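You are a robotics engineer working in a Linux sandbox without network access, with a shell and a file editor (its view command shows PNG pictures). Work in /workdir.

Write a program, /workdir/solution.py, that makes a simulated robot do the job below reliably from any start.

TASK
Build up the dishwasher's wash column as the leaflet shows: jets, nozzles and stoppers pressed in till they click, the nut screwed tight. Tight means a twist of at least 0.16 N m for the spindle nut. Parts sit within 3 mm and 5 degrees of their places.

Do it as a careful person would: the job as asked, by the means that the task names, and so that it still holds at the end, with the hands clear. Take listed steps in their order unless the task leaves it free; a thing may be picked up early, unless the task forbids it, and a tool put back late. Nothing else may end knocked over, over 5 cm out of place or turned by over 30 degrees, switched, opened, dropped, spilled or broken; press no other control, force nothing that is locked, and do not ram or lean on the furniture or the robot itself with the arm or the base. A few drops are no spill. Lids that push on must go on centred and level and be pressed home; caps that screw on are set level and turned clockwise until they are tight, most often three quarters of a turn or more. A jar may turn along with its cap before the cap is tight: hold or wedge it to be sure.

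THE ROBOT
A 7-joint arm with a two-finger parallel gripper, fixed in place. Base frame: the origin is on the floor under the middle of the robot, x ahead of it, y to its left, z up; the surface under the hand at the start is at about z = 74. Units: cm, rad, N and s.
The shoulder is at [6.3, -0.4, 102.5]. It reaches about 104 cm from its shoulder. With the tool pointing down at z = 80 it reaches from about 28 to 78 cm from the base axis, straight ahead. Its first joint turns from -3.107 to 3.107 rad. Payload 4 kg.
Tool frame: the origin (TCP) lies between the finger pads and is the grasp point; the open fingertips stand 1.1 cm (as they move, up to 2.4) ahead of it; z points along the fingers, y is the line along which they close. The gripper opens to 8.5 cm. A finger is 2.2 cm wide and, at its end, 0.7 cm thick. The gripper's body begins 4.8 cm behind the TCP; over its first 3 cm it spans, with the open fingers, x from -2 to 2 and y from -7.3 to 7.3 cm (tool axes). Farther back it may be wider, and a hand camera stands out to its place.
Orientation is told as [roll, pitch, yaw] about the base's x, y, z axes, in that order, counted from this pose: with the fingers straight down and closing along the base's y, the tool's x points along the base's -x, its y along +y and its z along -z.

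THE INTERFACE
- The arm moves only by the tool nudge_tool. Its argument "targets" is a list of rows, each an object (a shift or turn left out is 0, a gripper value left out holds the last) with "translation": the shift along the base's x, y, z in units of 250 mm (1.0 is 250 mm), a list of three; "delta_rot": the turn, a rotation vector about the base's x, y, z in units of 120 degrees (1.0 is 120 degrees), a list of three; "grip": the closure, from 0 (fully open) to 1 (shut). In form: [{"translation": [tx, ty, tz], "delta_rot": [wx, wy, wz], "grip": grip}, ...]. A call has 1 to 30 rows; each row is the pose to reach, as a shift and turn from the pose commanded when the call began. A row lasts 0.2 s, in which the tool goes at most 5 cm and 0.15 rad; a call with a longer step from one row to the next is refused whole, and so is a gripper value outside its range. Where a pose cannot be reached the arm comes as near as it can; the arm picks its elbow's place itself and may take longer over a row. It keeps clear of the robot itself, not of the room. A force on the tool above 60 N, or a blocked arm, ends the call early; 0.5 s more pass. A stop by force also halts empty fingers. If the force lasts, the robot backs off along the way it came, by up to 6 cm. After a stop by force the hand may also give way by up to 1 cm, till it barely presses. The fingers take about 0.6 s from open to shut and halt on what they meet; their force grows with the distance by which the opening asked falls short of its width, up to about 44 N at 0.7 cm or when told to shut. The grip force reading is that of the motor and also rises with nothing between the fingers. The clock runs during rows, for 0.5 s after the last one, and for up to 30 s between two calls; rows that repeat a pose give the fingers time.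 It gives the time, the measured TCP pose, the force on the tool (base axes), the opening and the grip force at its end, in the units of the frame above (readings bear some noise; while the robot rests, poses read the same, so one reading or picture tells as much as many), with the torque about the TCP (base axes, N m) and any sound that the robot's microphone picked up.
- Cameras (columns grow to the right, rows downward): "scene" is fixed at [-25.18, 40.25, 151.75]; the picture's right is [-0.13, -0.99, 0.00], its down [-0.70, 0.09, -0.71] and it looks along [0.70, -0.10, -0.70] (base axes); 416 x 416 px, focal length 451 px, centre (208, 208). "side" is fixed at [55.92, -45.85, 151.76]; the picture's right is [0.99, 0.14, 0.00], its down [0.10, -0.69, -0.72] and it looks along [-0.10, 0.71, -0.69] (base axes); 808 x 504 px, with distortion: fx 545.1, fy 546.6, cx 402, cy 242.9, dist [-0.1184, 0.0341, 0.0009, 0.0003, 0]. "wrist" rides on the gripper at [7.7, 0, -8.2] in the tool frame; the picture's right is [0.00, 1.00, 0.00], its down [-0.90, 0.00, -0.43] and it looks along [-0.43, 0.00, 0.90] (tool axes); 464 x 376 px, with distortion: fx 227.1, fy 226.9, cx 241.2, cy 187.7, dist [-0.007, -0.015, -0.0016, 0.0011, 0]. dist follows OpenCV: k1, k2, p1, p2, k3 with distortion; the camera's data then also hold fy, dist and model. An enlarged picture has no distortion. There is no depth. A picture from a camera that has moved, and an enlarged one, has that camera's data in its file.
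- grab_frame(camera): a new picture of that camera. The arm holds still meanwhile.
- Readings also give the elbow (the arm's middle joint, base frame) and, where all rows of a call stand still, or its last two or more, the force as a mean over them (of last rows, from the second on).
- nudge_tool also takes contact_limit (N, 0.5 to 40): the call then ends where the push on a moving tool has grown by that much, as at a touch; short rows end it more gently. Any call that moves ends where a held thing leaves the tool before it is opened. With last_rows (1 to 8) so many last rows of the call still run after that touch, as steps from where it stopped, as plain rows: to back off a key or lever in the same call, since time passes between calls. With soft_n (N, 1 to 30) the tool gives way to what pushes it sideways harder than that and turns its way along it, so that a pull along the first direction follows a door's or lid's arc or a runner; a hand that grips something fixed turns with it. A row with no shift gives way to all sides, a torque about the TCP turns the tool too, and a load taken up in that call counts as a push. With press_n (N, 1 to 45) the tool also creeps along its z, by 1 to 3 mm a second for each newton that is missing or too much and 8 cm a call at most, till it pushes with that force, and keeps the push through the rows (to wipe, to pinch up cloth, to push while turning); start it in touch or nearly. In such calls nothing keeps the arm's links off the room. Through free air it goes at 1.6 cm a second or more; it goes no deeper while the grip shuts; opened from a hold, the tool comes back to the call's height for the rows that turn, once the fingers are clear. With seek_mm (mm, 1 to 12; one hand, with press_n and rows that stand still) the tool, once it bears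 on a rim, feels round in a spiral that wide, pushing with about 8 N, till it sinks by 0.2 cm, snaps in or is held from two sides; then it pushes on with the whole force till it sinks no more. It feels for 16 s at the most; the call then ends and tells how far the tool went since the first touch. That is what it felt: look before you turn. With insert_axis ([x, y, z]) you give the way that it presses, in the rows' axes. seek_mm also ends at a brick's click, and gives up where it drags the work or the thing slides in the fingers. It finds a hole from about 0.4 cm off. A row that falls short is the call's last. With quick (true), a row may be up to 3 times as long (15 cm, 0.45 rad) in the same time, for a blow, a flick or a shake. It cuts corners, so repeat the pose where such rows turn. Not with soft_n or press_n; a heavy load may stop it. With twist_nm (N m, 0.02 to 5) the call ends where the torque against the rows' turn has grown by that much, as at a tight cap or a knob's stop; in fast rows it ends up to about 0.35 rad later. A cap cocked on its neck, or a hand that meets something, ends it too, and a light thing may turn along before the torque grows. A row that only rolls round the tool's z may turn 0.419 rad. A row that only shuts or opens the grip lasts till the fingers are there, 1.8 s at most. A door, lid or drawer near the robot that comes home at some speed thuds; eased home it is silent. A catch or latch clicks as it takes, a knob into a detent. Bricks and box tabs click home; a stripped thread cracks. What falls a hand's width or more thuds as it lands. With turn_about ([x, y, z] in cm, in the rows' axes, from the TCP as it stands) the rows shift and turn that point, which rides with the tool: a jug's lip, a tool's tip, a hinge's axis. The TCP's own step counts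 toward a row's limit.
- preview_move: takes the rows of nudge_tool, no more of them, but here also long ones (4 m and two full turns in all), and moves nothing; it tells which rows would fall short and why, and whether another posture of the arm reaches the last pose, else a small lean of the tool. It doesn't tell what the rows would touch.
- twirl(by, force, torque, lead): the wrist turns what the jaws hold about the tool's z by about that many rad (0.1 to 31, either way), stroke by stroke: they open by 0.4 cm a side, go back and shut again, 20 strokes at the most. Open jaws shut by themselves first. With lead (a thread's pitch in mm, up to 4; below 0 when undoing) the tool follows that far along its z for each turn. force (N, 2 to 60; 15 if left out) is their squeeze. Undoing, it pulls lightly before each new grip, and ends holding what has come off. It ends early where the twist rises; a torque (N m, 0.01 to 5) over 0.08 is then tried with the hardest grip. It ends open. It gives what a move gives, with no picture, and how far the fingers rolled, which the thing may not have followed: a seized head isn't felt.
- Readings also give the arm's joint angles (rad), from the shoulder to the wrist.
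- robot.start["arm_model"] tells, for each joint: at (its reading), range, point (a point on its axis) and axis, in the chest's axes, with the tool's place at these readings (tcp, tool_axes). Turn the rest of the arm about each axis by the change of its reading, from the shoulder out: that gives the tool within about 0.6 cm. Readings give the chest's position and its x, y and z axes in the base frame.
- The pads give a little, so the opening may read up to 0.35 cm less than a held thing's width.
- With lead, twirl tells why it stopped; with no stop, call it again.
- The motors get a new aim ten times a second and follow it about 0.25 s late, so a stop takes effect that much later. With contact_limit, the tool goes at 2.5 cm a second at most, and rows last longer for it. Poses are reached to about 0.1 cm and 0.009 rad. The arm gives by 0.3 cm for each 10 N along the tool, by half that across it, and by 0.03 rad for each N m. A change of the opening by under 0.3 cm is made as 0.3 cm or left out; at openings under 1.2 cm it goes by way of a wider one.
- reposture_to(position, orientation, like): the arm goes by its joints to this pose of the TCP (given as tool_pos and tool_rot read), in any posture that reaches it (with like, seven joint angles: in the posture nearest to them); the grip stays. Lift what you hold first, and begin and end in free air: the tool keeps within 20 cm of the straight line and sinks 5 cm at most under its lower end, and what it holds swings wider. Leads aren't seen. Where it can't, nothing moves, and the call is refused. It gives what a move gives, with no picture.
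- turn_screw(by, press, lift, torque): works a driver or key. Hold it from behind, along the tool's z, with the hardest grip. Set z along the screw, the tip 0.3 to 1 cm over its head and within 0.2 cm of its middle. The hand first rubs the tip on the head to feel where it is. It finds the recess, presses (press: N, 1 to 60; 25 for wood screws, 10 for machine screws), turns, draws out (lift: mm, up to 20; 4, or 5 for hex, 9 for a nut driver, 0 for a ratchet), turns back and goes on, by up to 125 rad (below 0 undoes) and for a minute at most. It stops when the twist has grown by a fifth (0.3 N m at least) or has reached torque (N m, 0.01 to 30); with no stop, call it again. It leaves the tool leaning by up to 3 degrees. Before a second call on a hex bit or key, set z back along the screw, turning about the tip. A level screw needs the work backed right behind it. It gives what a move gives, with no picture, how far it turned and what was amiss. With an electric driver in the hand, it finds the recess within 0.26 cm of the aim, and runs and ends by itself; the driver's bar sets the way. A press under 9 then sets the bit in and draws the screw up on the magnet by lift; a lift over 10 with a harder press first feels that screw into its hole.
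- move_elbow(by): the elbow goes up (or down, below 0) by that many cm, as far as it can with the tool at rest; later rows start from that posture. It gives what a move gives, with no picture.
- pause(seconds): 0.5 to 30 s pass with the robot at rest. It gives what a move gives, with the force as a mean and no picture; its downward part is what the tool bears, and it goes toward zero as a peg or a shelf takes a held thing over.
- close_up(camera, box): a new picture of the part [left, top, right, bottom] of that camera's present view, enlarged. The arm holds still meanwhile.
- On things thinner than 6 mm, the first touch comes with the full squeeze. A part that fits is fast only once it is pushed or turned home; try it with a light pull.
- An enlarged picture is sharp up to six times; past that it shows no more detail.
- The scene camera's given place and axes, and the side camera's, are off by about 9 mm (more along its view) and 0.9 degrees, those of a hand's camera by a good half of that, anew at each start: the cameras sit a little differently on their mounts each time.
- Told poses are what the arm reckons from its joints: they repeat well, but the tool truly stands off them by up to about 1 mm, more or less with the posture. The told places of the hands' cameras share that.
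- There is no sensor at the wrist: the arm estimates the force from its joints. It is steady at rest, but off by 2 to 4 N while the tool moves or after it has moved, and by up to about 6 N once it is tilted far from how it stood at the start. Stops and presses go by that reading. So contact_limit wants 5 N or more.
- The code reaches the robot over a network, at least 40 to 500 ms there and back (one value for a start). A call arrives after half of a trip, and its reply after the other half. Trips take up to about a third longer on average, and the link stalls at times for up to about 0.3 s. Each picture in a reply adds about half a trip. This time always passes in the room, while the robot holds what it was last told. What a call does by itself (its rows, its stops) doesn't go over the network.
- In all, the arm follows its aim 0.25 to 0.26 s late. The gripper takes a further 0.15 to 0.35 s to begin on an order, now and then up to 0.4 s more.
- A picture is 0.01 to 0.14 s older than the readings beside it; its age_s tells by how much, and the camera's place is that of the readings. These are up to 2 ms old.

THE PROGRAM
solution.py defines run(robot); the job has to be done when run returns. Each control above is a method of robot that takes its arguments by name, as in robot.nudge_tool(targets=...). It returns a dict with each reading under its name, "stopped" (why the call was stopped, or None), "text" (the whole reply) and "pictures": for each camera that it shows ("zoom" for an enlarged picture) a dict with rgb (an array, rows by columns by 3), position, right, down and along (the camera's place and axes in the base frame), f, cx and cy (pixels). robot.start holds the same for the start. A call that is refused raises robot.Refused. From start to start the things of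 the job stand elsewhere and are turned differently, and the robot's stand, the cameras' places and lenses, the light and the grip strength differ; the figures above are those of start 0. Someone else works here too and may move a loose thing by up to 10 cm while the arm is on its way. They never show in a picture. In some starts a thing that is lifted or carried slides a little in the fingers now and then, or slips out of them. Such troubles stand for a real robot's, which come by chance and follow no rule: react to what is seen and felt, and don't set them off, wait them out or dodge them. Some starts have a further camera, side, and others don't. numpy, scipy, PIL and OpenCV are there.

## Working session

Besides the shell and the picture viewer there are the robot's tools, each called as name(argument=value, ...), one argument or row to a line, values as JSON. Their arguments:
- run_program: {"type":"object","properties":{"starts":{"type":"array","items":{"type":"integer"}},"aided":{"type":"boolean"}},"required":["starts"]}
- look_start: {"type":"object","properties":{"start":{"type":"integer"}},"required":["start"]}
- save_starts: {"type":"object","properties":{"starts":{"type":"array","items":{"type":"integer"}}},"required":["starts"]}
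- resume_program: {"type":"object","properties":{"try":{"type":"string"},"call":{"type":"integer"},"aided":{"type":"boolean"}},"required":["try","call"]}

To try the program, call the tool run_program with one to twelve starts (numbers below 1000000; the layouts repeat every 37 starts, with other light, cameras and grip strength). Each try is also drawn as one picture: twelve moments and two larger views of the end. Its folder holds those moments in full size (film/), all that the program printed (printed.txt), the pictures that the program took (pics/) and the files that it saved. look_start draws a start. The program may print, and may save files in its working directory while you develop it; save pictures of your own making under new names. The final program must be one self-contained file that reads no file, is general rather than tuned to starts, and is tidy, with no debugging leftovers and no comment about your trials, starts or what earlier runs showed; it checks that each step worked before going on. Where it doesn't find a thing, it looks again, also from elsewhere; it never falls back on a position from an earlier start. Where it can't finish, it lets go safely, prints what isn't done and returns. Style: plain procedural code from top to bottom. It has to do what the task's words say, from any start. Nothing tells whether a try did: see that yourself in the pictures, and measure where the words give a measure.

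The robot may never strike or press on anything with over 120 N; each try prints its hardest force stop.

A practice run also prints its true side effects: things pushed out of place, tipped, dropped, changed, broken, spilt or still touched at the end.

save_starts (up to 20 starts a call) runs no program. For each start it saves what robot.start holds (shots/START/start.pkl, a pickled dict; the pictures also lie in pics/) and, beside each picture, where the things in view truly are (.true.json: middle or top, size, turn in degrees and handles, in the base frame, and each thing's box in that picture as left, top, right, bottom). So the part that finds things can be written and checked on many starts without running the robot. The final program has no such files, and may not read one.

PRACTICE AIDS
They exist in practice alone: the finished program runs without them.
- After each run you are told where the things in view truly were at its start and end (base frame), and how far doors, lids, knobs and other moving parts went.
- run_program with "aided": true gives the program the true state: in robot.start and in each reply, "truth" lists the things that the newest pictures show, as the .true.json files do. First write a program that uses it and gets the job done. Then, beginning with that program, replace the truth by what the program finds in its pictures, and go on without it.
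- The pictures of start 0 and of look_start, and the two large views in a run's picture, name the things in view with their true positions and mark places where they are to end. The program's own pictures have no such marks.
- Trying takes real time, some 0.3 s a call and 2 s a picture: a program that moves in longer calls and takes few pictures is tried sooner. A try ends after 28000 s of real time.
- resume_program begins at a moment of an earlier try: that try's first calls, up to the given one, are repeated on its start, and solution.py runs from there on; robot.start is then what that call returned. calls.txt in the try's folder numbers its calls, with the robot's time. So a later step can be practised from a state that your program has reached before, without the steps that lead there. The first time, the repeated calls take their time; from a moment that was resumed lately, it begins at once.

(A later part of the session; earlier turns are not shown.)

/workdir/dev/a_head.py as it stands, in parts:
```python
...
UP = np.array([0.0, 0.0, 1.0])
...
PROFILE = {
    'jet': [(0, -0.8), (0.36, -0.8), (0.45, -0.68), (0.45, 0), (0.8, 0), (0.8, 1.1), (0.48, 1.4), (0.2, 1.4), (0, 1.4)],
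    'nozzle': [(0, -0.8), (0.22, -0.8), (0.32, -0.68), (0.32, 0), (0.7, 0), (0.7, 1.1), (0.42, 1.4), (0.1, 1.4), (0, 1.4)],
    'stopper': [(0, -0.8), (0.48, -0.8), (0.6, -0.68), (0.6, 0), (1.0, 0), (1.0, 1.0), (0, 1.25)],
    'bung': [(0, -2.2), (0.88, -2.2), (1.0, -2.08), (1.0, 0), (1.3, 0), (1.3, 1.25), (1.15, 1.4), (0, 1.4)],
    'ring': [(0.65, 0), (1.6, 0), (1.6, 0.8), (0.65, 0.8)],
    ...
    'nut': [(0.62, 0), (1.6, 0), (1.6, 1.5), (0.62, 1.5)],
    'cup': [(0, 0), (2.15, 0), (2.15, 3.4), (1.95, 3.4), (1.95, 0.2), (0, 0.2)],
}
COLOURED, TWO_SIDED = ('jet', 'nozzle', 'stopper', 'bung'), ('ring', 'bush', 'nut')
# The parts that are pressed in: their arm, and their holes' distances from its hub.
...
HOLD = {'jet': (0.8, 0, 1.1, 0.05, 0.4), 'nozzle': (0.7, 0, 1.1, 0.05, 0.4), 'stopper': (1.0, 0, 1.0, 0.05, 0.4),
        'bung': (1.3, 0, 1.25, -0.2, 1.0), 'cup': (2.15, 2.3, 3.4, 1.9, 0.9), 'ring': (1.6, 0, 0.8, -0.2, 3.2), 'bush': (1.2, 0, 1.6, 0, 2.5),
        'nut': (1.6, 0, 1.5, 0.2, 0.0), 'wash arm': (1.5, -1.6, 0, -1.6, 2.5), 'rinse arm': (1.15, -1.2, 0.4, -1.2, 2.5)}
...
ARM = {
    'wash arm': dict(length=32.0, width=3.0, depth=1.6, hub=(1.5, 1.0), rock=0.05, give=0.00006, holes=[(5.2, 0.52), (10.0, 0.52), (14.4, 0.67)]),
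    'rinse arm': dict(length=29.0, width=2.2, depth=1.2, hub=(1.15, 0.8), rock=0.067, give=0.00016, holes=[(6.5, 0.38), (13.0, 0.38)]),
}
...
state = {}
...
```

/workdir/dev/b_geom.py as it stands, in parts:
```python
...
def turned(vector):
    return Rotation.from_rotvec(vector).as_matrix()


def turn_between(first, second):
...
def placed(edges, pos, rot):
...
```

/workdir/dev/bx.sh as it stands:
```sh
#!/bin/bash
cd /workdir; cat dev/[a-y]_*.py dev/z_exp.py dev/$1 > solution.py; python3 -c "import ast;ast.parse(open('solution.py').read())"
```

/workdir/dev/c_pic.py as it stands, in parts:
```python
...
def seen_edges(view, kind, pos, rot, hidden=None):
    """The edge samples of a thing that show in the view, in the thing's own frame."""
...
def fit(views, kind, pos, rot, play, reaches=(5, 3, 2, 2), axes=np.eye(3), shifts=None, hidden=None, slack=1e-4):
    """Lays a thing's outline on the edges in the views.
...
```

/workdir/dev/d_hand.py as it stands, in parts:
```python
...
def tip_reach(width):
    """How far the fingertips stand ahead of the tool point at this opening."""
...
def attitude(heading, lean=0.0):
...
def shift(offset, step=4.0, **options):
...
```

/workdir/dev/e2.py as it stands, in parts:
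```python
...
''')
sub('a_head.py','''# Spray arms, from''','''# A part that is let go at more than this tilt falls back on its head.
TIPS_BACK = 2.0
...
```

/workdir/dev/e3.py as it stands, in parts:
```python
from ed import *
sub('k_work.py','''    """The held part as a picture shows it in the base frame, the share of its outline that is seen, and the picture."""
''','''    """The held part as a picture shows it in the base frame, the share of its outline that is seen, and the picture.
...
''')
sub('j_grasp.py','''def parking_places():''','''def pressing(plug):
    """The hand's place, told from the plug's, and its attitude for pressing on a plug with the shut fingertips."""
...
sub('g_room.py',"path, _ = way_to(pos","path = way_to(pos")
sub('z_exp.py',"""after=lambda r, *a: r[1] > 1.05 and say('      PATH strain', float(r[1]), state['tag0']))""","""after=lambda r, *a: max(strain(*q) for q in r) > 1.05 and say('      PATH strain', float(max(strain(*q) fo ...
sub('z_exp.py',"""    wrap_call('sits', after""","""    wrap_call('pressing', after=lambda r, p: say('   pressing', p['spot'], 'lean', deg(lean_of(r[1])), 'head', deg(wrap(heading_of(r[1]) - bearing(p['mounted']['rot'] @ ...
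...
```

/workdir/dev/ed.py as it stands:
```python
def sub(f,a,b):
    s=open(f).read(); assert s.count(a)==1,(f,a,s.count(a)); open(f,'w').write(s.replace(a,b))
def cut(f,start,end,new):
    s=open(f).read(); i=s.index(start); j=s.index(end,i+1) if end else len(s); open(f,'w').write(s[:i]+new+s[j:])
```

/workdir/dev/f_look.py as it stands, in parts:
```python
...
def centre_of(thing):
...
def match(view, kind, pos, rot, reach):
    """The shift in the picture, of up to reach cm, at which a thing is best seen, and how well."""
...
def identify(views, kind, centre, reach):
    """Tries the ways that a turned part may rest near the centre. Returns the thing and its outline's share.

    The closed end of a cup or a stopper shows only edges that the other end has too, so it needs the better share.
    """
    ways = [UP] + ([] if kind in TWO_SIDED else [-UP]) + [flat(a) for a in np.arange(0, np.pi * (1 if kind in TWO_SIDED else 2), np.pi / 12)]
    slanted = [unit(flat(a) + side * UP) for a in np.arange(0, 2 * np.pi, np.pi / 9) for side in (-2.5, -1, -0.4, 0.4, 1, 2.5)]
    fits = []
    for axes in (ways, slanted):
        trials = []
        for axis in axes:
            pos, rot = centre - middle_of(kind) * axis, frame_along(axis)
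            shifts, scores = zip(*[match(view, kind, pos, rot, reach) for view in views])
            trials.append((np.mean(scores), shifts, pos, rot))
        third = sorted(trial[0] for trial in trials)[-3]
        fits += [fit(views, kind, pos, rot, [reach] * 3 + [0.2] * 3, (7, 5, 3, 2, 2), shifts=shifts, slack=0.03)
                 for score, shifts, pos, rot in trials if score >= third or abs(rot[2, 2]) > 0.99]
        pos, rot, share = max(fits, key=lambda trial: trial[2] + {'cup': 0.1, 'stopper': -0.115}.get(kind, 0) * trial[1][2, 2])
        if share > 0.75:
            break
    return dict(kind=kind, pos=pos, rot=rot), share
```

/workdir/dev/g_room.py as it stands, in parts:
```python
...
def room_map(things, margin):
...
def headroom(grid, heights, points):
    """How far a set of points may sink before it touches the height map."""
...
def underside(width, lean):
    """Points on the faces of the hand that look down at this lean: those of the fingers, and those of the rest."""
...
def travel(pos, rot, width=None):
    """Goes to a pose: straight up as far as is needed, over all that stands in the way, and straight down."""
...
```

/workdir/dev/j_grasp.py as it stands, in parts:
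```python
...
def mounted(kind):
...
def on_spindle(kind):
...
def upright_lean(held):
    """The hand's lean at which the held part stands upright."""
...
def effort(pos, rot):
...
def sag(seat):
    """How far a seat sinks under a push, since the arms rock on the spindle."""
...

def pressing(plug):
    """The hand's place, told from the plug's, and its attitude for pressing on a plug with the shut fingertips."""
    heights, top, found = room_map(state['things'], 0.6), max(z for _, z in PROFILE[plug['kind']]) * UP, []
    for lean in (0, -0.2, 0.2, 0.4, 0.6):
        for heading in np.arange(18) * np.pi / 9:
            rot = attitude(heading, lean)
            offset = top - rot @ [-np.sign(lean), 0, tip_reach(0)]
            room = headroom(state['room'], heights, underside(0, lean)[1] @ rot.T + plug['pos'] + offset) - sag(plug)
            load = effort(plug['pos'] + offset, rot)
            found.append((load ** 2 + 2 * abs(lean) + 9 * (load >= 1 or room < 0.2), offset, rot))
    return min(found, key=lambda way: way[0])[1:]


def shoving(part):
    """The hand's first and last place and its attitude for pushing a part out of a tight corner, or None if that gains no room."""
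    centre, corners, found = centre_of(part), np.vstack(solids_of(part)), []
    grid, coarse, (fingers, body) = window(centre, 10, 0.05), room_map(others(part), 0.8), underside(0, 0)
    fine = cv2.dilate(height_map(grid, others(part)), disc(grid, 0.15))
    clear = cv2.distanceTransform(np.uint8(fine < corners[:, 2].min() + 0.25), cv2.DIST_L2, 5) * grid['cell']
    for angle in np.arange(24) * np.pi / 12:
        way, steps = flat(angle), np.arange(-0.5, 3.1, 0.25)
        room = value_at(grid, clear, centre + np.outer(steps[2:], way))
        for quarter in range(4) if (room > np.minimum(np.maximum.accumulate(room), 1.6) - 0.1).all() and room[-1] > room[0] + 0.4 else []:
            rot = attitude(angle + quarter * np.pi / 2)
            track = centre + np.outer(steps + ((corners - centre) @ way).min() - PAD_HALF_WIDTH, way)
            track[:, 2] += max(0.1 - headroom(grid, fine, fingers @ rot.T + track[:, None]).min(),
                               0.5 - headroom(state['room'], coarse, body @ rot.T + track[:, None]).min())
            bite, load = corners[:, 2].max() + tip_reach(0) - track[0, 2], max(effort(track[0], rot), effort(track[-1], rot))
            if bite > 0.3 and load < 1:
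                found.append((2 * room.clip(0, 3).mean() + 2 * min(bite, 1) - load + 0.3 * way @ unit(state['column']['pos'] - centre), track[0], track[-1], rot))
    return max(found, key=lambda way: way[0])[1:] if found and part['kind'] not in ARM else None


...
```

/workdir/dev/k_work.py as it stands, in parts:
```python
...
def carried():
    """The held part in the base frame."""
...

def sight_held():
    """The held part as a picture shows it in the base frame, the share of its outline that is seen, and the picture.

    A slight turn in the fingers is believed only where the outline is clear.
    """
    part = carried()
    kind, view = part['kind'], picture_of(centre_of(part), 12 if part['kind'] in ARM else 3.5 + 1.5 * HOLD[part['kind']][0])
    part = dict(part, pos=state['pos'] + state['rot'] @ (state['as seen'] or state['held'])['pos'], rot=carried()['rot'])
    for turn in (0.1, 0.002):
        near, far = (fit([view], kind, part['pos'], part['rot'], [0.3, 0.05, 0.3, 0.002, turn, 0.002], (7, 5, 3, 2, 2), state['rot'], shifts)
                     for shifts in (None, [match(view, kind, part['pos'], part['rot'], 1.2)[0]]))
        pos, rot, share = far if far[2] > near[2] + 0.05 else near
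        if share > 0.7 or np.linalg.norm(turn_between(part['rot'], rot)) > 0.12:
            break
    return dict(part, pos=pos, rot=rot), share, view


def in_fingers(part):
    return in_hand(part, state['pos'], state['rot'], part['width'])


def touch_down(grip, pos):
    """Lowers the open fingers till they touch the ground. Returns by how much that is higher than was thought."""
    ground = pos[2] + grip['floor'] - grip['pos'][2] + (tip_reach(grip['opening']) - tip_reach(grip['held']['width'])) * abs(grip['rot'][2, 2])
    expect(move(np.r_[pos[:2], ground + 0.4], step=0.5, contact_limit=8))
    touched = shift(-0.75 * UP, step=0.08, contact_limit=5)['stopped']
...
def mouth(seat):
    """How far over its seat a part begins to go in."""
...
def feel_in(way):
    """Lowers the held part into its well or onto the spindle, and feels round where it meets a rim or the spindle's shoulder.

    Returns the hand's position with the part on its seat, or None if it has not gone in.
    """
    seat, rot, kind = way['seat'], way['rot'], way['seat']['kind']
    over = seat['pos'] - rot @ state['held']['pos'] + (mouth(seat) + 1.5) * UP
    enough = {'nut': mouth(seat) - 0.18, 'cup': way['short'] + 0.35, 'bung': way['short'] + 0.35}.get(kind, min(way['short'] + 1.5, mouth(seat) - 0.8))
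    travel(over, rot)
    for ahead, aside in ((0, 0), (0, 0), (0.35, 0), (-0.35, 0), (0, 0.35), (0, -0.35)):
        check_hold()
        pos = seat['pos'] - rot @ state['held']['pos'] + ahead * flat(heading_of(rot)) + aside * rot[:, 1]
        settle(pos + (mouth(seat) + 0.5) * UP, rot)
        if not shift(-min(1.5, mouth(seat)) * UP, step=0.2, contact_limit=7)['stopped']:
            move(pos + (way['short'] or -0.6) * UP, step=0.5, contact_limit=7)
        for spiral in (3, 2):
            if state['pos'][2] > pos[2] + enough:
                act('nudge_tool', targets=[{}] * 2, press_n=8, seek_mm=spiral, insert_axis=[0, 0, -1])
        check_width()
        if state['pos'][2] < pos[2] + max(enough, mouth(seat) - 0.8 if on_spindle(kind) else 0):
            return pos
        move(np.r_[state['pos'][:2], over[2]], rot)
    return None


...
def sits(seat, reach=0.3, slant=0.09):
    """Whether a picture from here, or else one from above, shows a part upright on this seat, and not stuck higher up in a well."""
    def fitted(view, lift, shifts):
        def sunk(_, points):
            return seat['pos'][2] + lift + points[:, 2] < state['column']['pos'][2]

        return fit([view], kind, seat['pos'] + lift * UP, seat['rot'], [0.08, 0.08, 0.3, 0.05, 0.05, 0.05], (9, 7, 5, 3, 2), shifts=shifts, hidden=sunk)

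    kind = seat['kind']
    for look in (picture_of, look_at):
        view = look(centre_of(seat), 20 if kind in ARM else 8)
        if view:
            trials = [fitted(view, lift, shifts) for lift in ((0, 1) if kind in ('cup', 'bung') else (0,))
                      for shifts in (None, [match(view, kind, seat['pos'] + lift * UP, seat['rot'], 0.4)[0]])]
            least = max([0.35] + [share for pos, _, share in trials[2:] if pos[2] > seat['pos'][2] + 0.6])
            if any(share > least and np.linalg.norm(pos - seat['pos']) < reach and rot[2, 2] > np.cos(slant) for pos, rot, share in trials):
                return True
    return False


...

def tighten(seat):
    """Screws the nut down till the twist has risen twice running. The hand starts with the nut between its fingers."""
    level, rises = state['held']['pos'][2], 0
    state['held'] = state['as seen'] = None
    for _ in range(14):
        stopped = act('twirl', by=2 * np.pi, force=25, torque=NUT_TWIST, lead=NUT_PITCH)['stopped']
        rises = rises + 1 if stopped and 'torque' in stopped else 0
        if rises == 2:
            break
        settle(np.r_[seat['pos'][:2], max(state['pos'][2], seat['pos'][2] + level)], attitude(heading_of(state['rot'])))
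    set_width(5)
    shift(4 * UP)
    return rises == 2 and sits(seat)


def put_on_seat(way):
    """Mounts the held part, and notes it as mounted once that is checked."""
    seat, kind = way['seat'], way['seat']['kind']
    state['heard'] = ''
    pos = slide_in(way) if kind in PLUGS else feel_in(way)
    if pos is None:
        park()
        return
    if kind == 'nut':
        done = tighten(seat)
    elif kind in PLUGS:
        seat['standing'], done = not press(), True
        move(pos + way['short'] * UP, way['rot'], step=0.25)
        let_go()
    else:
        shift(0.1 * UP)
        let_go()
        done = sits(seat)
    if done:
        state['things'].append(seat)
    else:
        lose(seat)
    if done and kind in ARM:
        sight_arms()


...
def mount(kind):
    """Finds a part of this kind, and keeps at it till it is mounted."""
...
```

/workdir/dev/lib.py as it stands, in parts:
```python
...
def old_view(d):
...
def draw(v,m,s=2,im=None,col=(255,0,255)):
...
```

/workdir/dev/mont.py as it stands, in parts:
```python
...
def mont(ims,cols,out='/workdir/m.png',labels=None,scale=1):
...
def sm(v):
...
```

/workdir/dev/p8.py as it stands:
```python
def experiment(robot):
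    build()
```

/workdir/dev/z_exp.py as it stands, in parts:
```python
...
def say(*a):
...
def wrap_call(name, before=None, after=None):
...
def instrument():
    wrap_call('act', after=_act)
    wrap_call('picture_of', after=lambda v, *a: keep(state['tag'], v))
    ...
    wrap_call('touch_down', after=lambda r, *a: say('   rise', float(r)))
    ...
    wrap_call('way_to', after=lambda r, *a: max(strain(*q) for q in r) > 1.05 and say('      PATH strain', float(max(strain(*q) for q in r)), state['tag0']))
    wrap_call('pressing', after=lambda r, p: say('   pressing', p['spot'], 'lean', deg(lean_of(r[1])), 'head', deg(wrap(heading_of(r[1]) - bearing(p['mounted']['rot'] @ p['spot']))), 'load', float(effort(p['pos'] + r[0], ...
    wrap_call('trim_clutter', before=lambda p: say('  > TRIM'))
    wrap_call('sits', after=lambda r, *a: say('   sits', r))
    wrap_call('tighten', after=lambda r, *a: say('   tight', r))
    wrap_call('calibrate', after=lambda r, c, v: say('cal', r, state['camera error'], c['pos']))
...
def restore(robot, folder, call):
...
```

```bash
cd /workdir/dev; python3 - <<'E'
from ed import *
sub('a_head.py',"[(0, 0), (2.15, 0), (2.15, 3.4), (1.95, 3.4), (1.95, 0.2), (0, 0.2)]","[(0, 0), (1.9, 0), (2.15, 0.4), (2.15, 3.1), (2.15, 3.4), (1.95, 3.4), (1.95, 0.28), (0, 0.28)]")
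sub('a_head.py',"COLOURED, TWO_SIDED = ('jet', 'nozzle', 'stopper', 'bung'), ('ring', 'bush', 'nut')","COLOURED, TWO_SIDED, IN_WELLS = ('jet', 'nozzle', 'stopper', 'bung'), ('ring', 'bush', 'nut'), ('cup', 'bung')")
sub('f_look.py',"{'cup': 0.1,","{'cup': 0.05,")
cut('k_work.py','def sight_held():','def in_fingers','''def sight_held():
    """The held part as a picture shows it in the base frame, the share of its outline that is seen, and the picture.

    A slight turn in the fingers is believed only where the outline is clear.
    """
    def fitted(pivot, play):
        rot = turned(pivot * state['rot'][:, 1]) @ part['rot']
        pos = part['pos'] + centre_of(part) - centre_of(dict(part, rot=rot))
        near, far = (fit([view], kind, pos, rot, [0.3, 0.05, 0.3, 0.002, play, 0.002], (7, 5, 3, 2, 2), state['rot'], shifts)
                     for shifts in (None, [match(view, kind, pos, rot, 1.2)[0]]))
        return far if far[2] > near[2] + 0.05 else near

    part = carried()
    kind, view = part['kind'], picture_of(centre_of(part), 12 if part['kind'] in ARM else 3.5 + 1.5 * HOLD[part['kind']][0])
    part['pos'] = state['pos'] + state['rot'] @ (state['as seen'] or state['held'])['pos']
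    pos, rot, share = fitted(0, 0.1)
    if share < 0.5:
        pivoted = max((fitted(pivot, 0.1) for pivot in (-0.6, -0.3, 0.3, 0.6)), key=lambda trial: trial[2])
        pos, rot, share = pivoted if pivoted[2] > share + 0.15 else (pos, rot, share)
    if share < 0.7 and np.linalg.norm(turn_between(part['rot'], rot)) < 0.12:
        pos, rot, share = fitted(0, 0.002)
    return dict(part, pos=pos, rot=rot), share, view


''')
sub('k_work.py','''    enough = {'nut': mouth(seat) - 0.18, 'cup': way['short'] + 0.35, 'bung': way['short'] + 0.35}.get(kind, min(way['short'] + 1.5, mouth(seat) - 0.8))
''','''    inside = mouth(seat) - {'nut': 0.18, 'cup': 0.3}.get(kind, 0.8)
    enough = min(inside, way['short'] + {'bung': 0.35, 'cup': np.inf, 'nut': np.inf}.get(kind, 1.5))
''')
sub('k_work.py','''        if state['pos'][2] < pos[2] + max(enough, mouth(seat) - 0.8 if on_spindle(kind) else 0):''','''        if state['pos'][2] < pos[2] + inside:''')
sub('k_work.py','''    Returns the hand's position with the part on its seat, or None if it has not gone in.
''','''    A cup would tilt in the fingers, so it is left to slide home once its foot is in. Returns the hand's position with the
    part on its seat, or None if it has not gone in.
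''')
sub('k_work.py',"if kind in ('cup', 'bung') else (0,))","if kind in IN_WELLS else (0,))")
sub('k_work.py','''def tighten(seat):''','''def push_into_well(seat):
    """Pushes a part down in its well with the fingertips. Returns whether its top is felt where it should be."""
    width = 3.3 if seat['kind'] == 'cup' else 0
    offset, rot = pressing(seat, width)
    travel(seat['pos'] + offset + 3.5 * UP, rot, width)
    touched = shift(-4.2 * UP, step=0.2, contact_limit=12)['stopped']
    height = (state['pos'] - seat['pos'] - offset)[2]
    shift(3 * UP)
    return touched and abs(height) < 0.2


def tighten(seat):''')
sub('k_work.py','''        done = sits(seat)
''','''        done = sits(seat) or kind in IN_WELLS and push_into_well(seat)
''')
cut('j_grasp.py','def pressing(plug):','def shoving','''def pressing(part, width=0):
    """The hand's place, told from a mounted part's, and its attitude for pressing on the part with the fingertips."""
    heights, top, found = room_map(state['things'], 0.6), max(z for _, z in PROFILE[part['kind']]) * UP, []
    for lean in (0, -0.2, 0.2, 0.4, 0.6):
        for heading in np.arange(18) * np.pi / 9:
            rot = attitude(heading, lean)
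            offset = top - rot @ [-np.sign(lean), 0, tip_reach(width)]
            room = headroom(state['room'], heights, underside(width, lean)[1] @ rot.T + part['pos'] + offset) - sag(part)
            load = effort(part['pos'] + offset, rot)
            found.append((load ** 2 + 2 * abs(lean) + 9 * (load >= 1 or room < 0.2), offset, rot))
    return min(found, key=lambda way: way[0])[1:]


''')
sub('z_exp.py',"after=lambda r, p: say('   pressing'","after=lambda r, p, *a: say('   pressing'")
sub('z_exp.py',"    wrap_call('tighten',","    wrap_call('push_into_well', after=lambda r, s: say('   pushed', r, state['pos'] - s['pos']))\n    wrap_call('tighten',")
E
cat > t47.py <<'E'
from lib import *
import glob,sys
for f in sorted(glob.glob('/workdir/runs/035_*')+glob.glob('/workdir/runs/03[23]_*')):
    L=load(f.split('/')[-1])
    for i,d in enumerate(L):
        if d['tag']=='sight_held':
            old_view(d); state['held']=d['held']; state['as seen']=None; sm(d)
            picture_of=lambda *a:d
            import lib; lib.picture_of=picture_of
            p,s,_=sight_held()
            t=np.degrees(upright_lean(in_fingers(p))-upright_lean(d['held']))
            if s<0.5 or abs(t)>6: print(f[-12:],i,p['kind'],'share %.2f turn %.0f'%(s,t),centre_of(in_fingers(p))-centre_of(d['held']))
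E
time python3 t47.py
```

```text
/032_start15 76 bung share 0.63 turn 34 [-0.221  0.    -0.478]
/032_start15 81 cup share 0.49 turn -0 [ 0.061  0.    -0.058]
/032_start38 81 bung share 0.43 turn 0 [-0.112  0.     0.055]
/032_start39 79 bung share 0.49 turn -0 [-0.01   0.    -0.018]
/032_start39 80 bung share 0.45 turn 0 [-0.004  0.    -0.001]
/032_start39 89 cup share 0.44 turn -0 [ 0.085  0.    -0.103]
/032_start41 75 bung share 0.42 turn -0 [-0.041  0.    -0.003]
/032_start74 75 bung share 0.46 turn 0 [-0.071  0.     0.068]
/032_start77 75 bung share 0.46 turn 0 [-0.184  0.     0.2  ]
/032_start77 76 bung share 0.33 turn 0 [-0.008  0.    -0.02 ]
/032_start77 108 bung share 0.49 turn -0 [-0.073  0.     0.056]
/032_start77 109 bung share 0.43 turn 0 [-0.013  0.     0.086]
/032_start79 77 bung share 0.41 turn -0 [-0.1   0.    0.04]
/032_start79 83 cup share 0.49 turn 0 [ 0.065  0.    -0.045]
/032_start80 75 bung share 0.64 turn 36 [-0.613  0.    -0.435]
/032_start80 76 bung share 0.66 turn 36 [-0.574  0.    -0.465]
/032_start85 86 cup share 0.62 turn 19 [-0.03   0.    -0.014]
/032_start86 106 stopper share 0.49 turn 0 [ 0.041  0.    -0.202]
/032_start87 75 bung share 0.64 turn 38 [-0.298  0.    -0.396]
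/032_start87 76 bung share 0.41 turn 0 [-0.061  0.     0.115]
033_start113 80 bung share 0.40 turn 0 [-0.108  0.     0.145]
/033_start39 79 bung share 0.43 turn 0 [-0.044  0.     0.032]
/033_start39 80 bung share 0.48 turn 0 [-0.042  0.     0.056]
/033_start39 90 cup share 0.45 turn 0 [ 0.139  0.    -0.148]
/033_start75 75 bung share 0.71 turn 36 [-0.608  0.    -0.433]
/033_start75 76 bung share 0.76 turn 36 [-0.601  0.    -0.424]
/033_start78 86 cup share 0.49 turn -0 [ 0.097  0.    -0.153]
/033_start81 77 bung share 0.45 turn 0 [-0.081  0.     0.084]
/033_start81 78 bung share 0.38 turn 0 [-0.025  0.     0.025]
/033_start82 75 bung share 0.49 turn 0 [-0.261  0.     0.338]
/033_start82 76 bung share 0.63 turn 34 [-0.207  0.    -0.498]
/033_start83 76 bung share 0.45 turn 0 [-0.053  0.     0.07 ]
/033_start83 106 stopper share 0.05 turn -0 [0.041 0.    0.034]
/033_start88 76 bung share 0.44 turn 0 [-0.141  0.     0.115]
/033_start88 84 cup share 0.45 turn 0 [ 0.047  0.    -0.047]
/033_start90 76 bung share 0.34 turn 0 [-0.072  0.     0.081]
/033_start91 75 bung share 0.45 turn -0 [-0.102  0.     0.004]
/033_start91 76 bung share 0.46 turn 0 [ 0.013  0.    -0.018]
/033_start93 75 bung share 0.36 turn -0 [-0.092  0.     0.117]
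/033_start93 76 bung share 0.38 turn 0 [-0.118  0.     0.148]
/035_start75 5 cup share 0.40 turn 0 [-0.014  0.     0.052]
/035_start75 6 cup share 0.31 turn -0 [-0.082  0.     0.114]
/035_start75 7 cup share 0.33 turn 0 [-0.009  0.    -0.036]
/035_start75 8 cup share 0.33 turn 0 [-0.034  0.     0.022]
/035_start75 9 cup share 0.33 turn 0 [-0.027  0.    -0.   ]
/035_start75 10 cup share 0.36 turn 0 [-0.031  0.    -0.002]
/035_start75 11 cup share 0.38 turn 0 [-0.029  0.    -0.006]
/035_start75 12 cup share 0.34 turn 0 [-0.035  0.    -0.001]
/035_start75 19 cup share 0.44 turn -0 [-0.097  0.     0.097]
/035_start75 20 cup share 0.47 turn -0 [ 0.039  0.    -0.186]
/035_start75 21 cup share 0.46 turn -0 [-0.085  0.     0.098]
real	0m32.780s
user	0m32.625s
sys	0m0.300s
```

```bash
cd /workdir/dev; python3 - <<'E'
from ed import *
cut('k_work.py','def sight_held():','def in_fingers','''def sight_held():
    """The held part as a picture shows it in the base frame, the share of its outline that is seen, and the picture.

    A slight turn in the fingers is believed only where the outline is clear.
    """
    part = carried()
    kind, view = part['kind'], picture_of(centre_of(part), 12 if part['kind'] in ARM else 3.5 + 1.5 * HOLD[part['kind']][0])
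    part['pos'] = state['pos'] + state['rot'] @ (state['as seen'] or state['held'])['pos']
    for turn in (0.1, 0.002):
        near, far = (fit([view], kind, part['pos'], part['rot'], [0.3, 0.05, 0.3, 0.002, turn, 0.002], (7, 5, 3, 2, 2), state['rot'], shifts)
                     for shifts in (None, [match(view, kind, part['pos'], part['rot'], 1.2)[0]]))
        pos, rot, share = far if far[2] > near[2] + 0.05 else near
        if share > 0.7 or np.linalg.norm(turn_between(part['rot'], rot)) > 0.12:
            break
    return dict(part, pos=pos, rot=rot), share, view


''')
E
cat > t48.py <<'E'
from lib import *
import lib
ims=[]
for f,idx in (('033_start75',[74,75,76]),('032_start80',[74,75,76]),('033_start90',[74,75,76])):
    L=load(f)
    for i in idx:
        d=L[i]
        if 'rgb' not in d: continue
        im=d['rgb'].copy()
        if d.get('fits'):
            k,p,r=d['fits'][-1]; old_view(d); im=draw(d,placed(seen_edges(d,k,p,r),p,r),1)
        ims.append(im)
    for d in L:
        if d.get('ask') and d['ask'][0]=='bung' and d.get('fits'):
            k,p,r=d['fits'][-1]; ims.append(draw(d,placed(seen_edges(d,k,p,r),p,r),1)); break
mont(ims,4,scale=0.9)
E
python3 t48.py
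```

```text
(no output)
```

View /workdir/m.png

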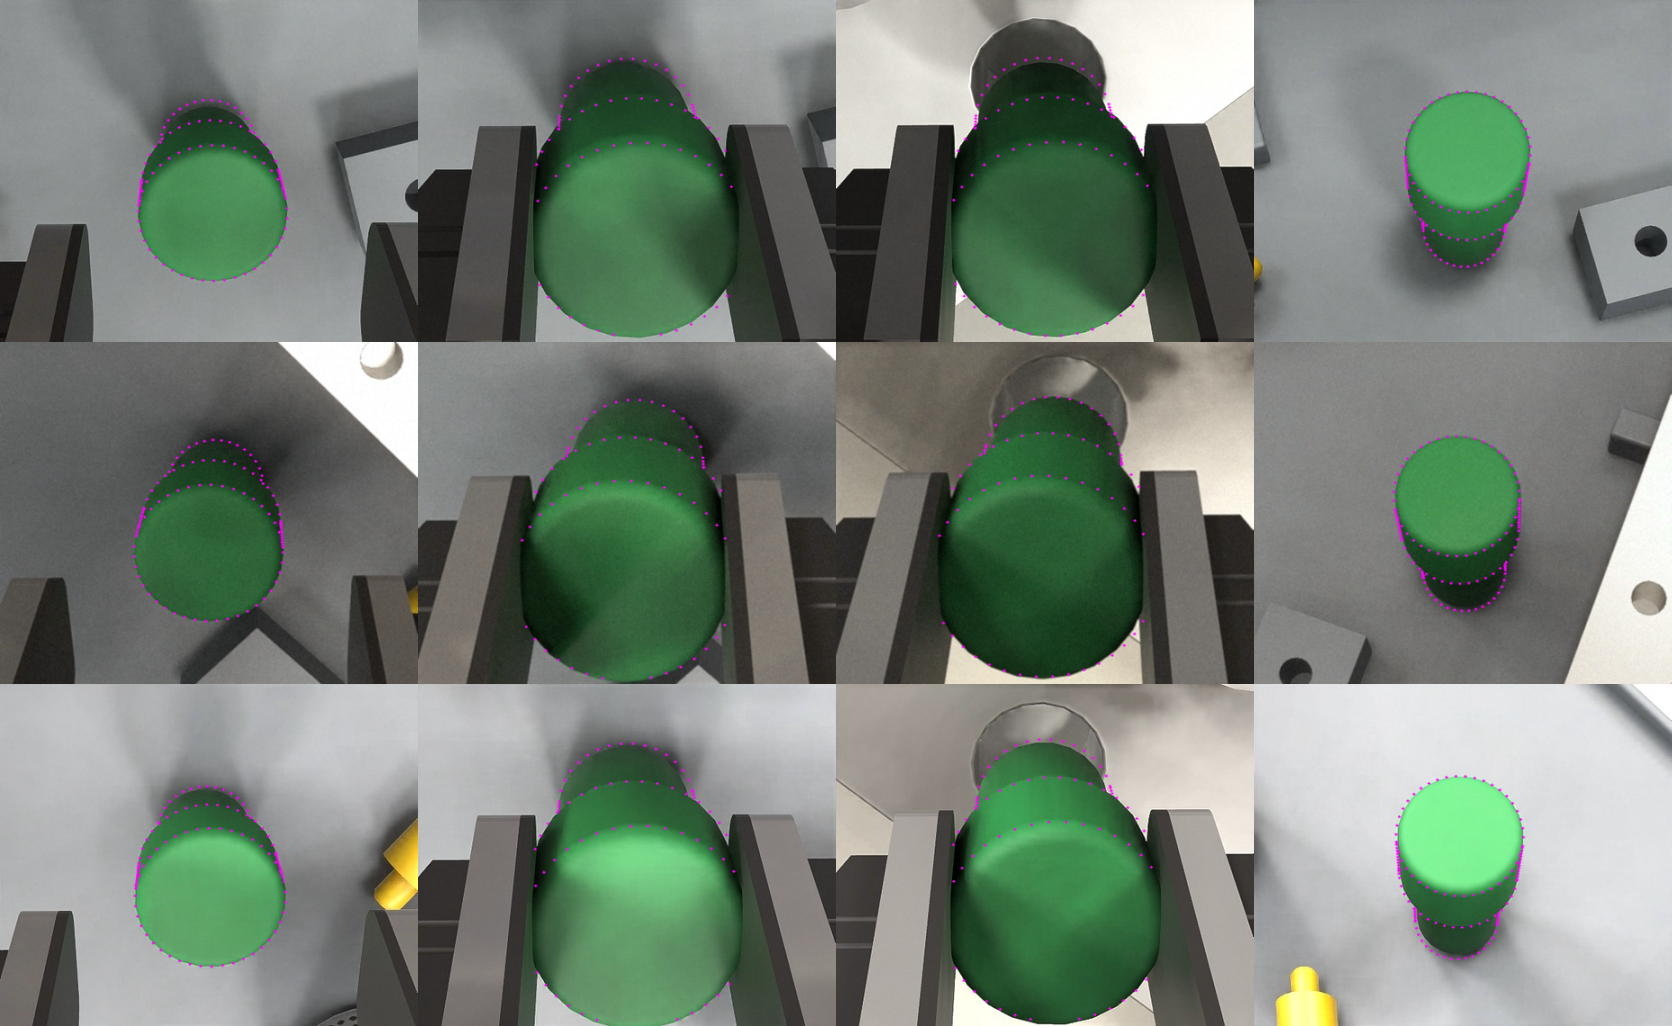

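```bash
cd /workdir/dev; cat > p18.py <<'E'
def experiment(robot):
    restore(state['robot'], '033_start75', 198)
    mount('cup')
    for t in mounted('cup') + mounted('bung'): push_into_well(t); sits(t)
E
./bx.sh p18.py
```

```text
(no output)
```

resume_program(
  try="033_start75",
  call=198,
)

```text
start 75: the program ran to its end; ended at 385 s after 42 calls; force stops 0; side effects: none; picture: runs/036_start75/film.png
truly, at the start (base frame, cm): wash column middle [47.3, 18.9, 81.1], turned -126.0 degrees; filter cup middle [48.5, 47.7, 76.1], turned 87.0 degrees; filter cup middle [74.7, 20.6, 76.1], turned -180.0 degrees; drain bung middle [74.1, 10.8, 76.2], turned -72.0 degrees; slip ring middle [29.0, 29.7, 74.8], turned -45.0 degrees; slip ring middle [61.4, 5.1, 74.8], turned 122.0 degrees; spacer bush middle [31.6, 35.0, 75.2], turned -93.0 degrees; wash arm middle [27.9, 47.7, 76.5], turned 45.0 degrees; rinse arm middle [78.1, 2.8, 76.1], turned -136.0 degrees; wash jet middle [21.3, 32.1, 75.2], turned 23.0 degrees; wash jet middle [19.3, 28.7, 74.8], turned 170.0 degrees; wash jet middle [26.3, 60.9, 74.8], turned 164.0 degrees; wash jet middle [30.1, 57.4, 74.8], turned -27.0 degrees; arm stopper middle [38.2, 48.1, 75.6], turned -45.0 degrees; arm stopper middle [39.2, 53.0, 75.4], turned -35.0 degrees; rinse nozzle middle [60.3, -3.8, 75.1], turned 139.0 degrees
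truly, at the end (base frame, cm): wash column middle [47.3, 18.9, 81.1], turned -126.0 degrees; filter cup middle [52.1, 23.2, 76.5], turned 86.0 degrees; filter cup middle [44.7, 13.2, 76.5], turned -71.0 degrees; drain bung middle [43.6, 21.7, 76.6], turned -86.0 degrees; slip ring middle [29.0, 29.7, 74.8], turned -45.0 degrees; slip ring middle [61.4, 5.1, 74.8], turned 122.0 degrees; spacer bush middle [31.6, 35.0, 75.2], turned -93.0 degrees; wash arm middle [27.9, 47.7, 76.5], turned 45.0 degrees; rinse arm middle [78.1, 2.8, 76.1], turned -136.0 degrees; wash jet middle [21.1, 32.6, 75.2], turned 116.0 degrees; wash jet middle [19.3, 28.7, 74.8], turned 170.0 degrees; wash jet middle [26.3, 60.9, 74.8], turned 164.0 degrees; wash jet middle [30.1, 57.4, 74.8], turned -27.0 degrees; arm stopper middle [38.2, 48.1, 75.6], turned -45.0 degrees; arm stopper middle [39.2, 53.0, 75.4], turned -35.0 degrees; rinse nozzle middle [60.1, -3.8, 75.1], turned -179.0 degrees
```

```bash
cd /workdir/dev; cat ../runs/036_start75/out.txt | cut -c1-220 | head -120
```

```text
  311 199 MOUNT cup
  311 199   > search
  311 199   plan cup seat [74.65 20.67 76.12] tilt 0 lean 10 10 head -2 w 4.30 5.70 cost 0.32 0.15 short 0.15 
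  315 201     fit refit_loose cup share 0.69 d [0.04 0.01 0.14] turn [ 0. -0. -0.] #2
  328 211     held d [ 0.14  0.   -0.15] y 0.01 -0 [0.63, 0.57] #3
  330 212    taken w 4.28 held [-0.77  0.    4.31] lean 9 [0.62, 0.63, 0.57] #3
  330 212   seat [ 6.2  1.2 -2.2] lean 9 head 105 short 0.15
  341 217     held d [ 0.01  0.   -0.01] y 0.01 -0 [0.63, 0.63] #4
  346 220    fed h 0.18 sag 0.00 
  350 224     fit sits cup share 0.65 d [0.05 0.07 0.2 ] turn [-1. -1. -0.] #5
  350 224     fit sits cup share 0.79 d [0.04 0.04 0.1 ] turn [-0.  0. -0.] #5
  350 224     fit sits cup share 0.35 d [-0.07 -0.06 -0.15] turn [-1.  0. -0.] #5
  350 224     fit sits cup share 0.58 d [ 0.06  0.05 -0.49] turn [-1. -2. -0.] #5
  350 224    sits True
  350 224    pressing [-6.2  1.2 -2.2] lean 0 head -23 load 0.00
  361 227    .push_into_well 12 p [51.96, 23.13, 80.5] F [-1.3, 0.4, 0.8] w 3.28 0.00 stop stopped in row 22: the force on the tool changed b 
  362 228    pushed True [ 0.07 -0.    8.66]
  362 229     fit sits cup share 0.57 d [ 0.    0.02 -0.18] turn [ 1. -1.  0.] #6
  362 229     fit sits cup share 0.73 d [ 0.09 -0.    0.07] turn [-0.  1. -0.] #6
  362 229     fit sits cup share 0.32 d [-0.03  0.03 -0.36] turn [ 1. -1.  0.] #6
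  362 229     fit sits cup share 0.37 d [ 0.03  0.14 -0.73] turn [ 2. -1.  0.] #6
  362 229    sits True
  362 229    pressing [ 6.2  1.2 -2.2] lean 0 head 155 load 0.27
  370 231    .push_into_well 12 p [44.59, 13.14, 80.52] F [0.1, 0.0, 2.6] w 3.28 0.10 stop stopped in row 22: the force on the tool changed b 
  371 232    pushed True [-0.04 -0.03  8.71]
  371 233     fit sits cup share 0.77 d [0.04 0.01 0.07] turn [-0.  0.  0.] #7
  371 233     fit sits cup share 0.76 d [0.04 0.02 0.07] turn [-0.  0.  0.] #7
  371 233     fit sits cup share 0.32 d [ 0.07 -0.04 -0.19] turn [-1. -1. -0.] #7
  371 233     fit sits cup share 0.52 d [ 0.1   0.06 -0.66] turn [ 1. -1. -0.] #7
  371 233    sits True
  371 233    pressing [ 0.  -4.7  0. ] lean 0 head -144 load 0.13
  382 236    .push_into_well 12 p [43.53, 21.63, 80.75] F [0.1, 1.9, 2.3] w 0.00 25.90 stop stopped in row 22: the force on the tool changed b 
  383 237    pushed True [0.01 0.01 6.73]
  383 238     fit sits bung share 0.95 d [0.01 0.   0.05] turn [ 0. -1. -0.] #8
  383 238     fit sits bung share 0.92 d [0.01 0.   0.05] turn [ 0. -1. -0.] #8
  383 238     fit sits bung share 0.34 d [-0.02  0.    0.26] turn [ 1. -0. -0.] #8
  383 238     fit sits bung share 0.87 d [ 0.05  0.01 -0.86] turn [ 0. -0.  0.] #8
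  383 238    sits True
  383 238 DONE
```

```bash
cd /workdir/dev; sed -i 's/shift(-4.2 \* UP, step=0.2, contact_limit=12)/shift(-4.6 * UP, step=0.2, contact_limit=12)/' k_work.py; ./bx.sh p8.py
```

```text
(no output)
```

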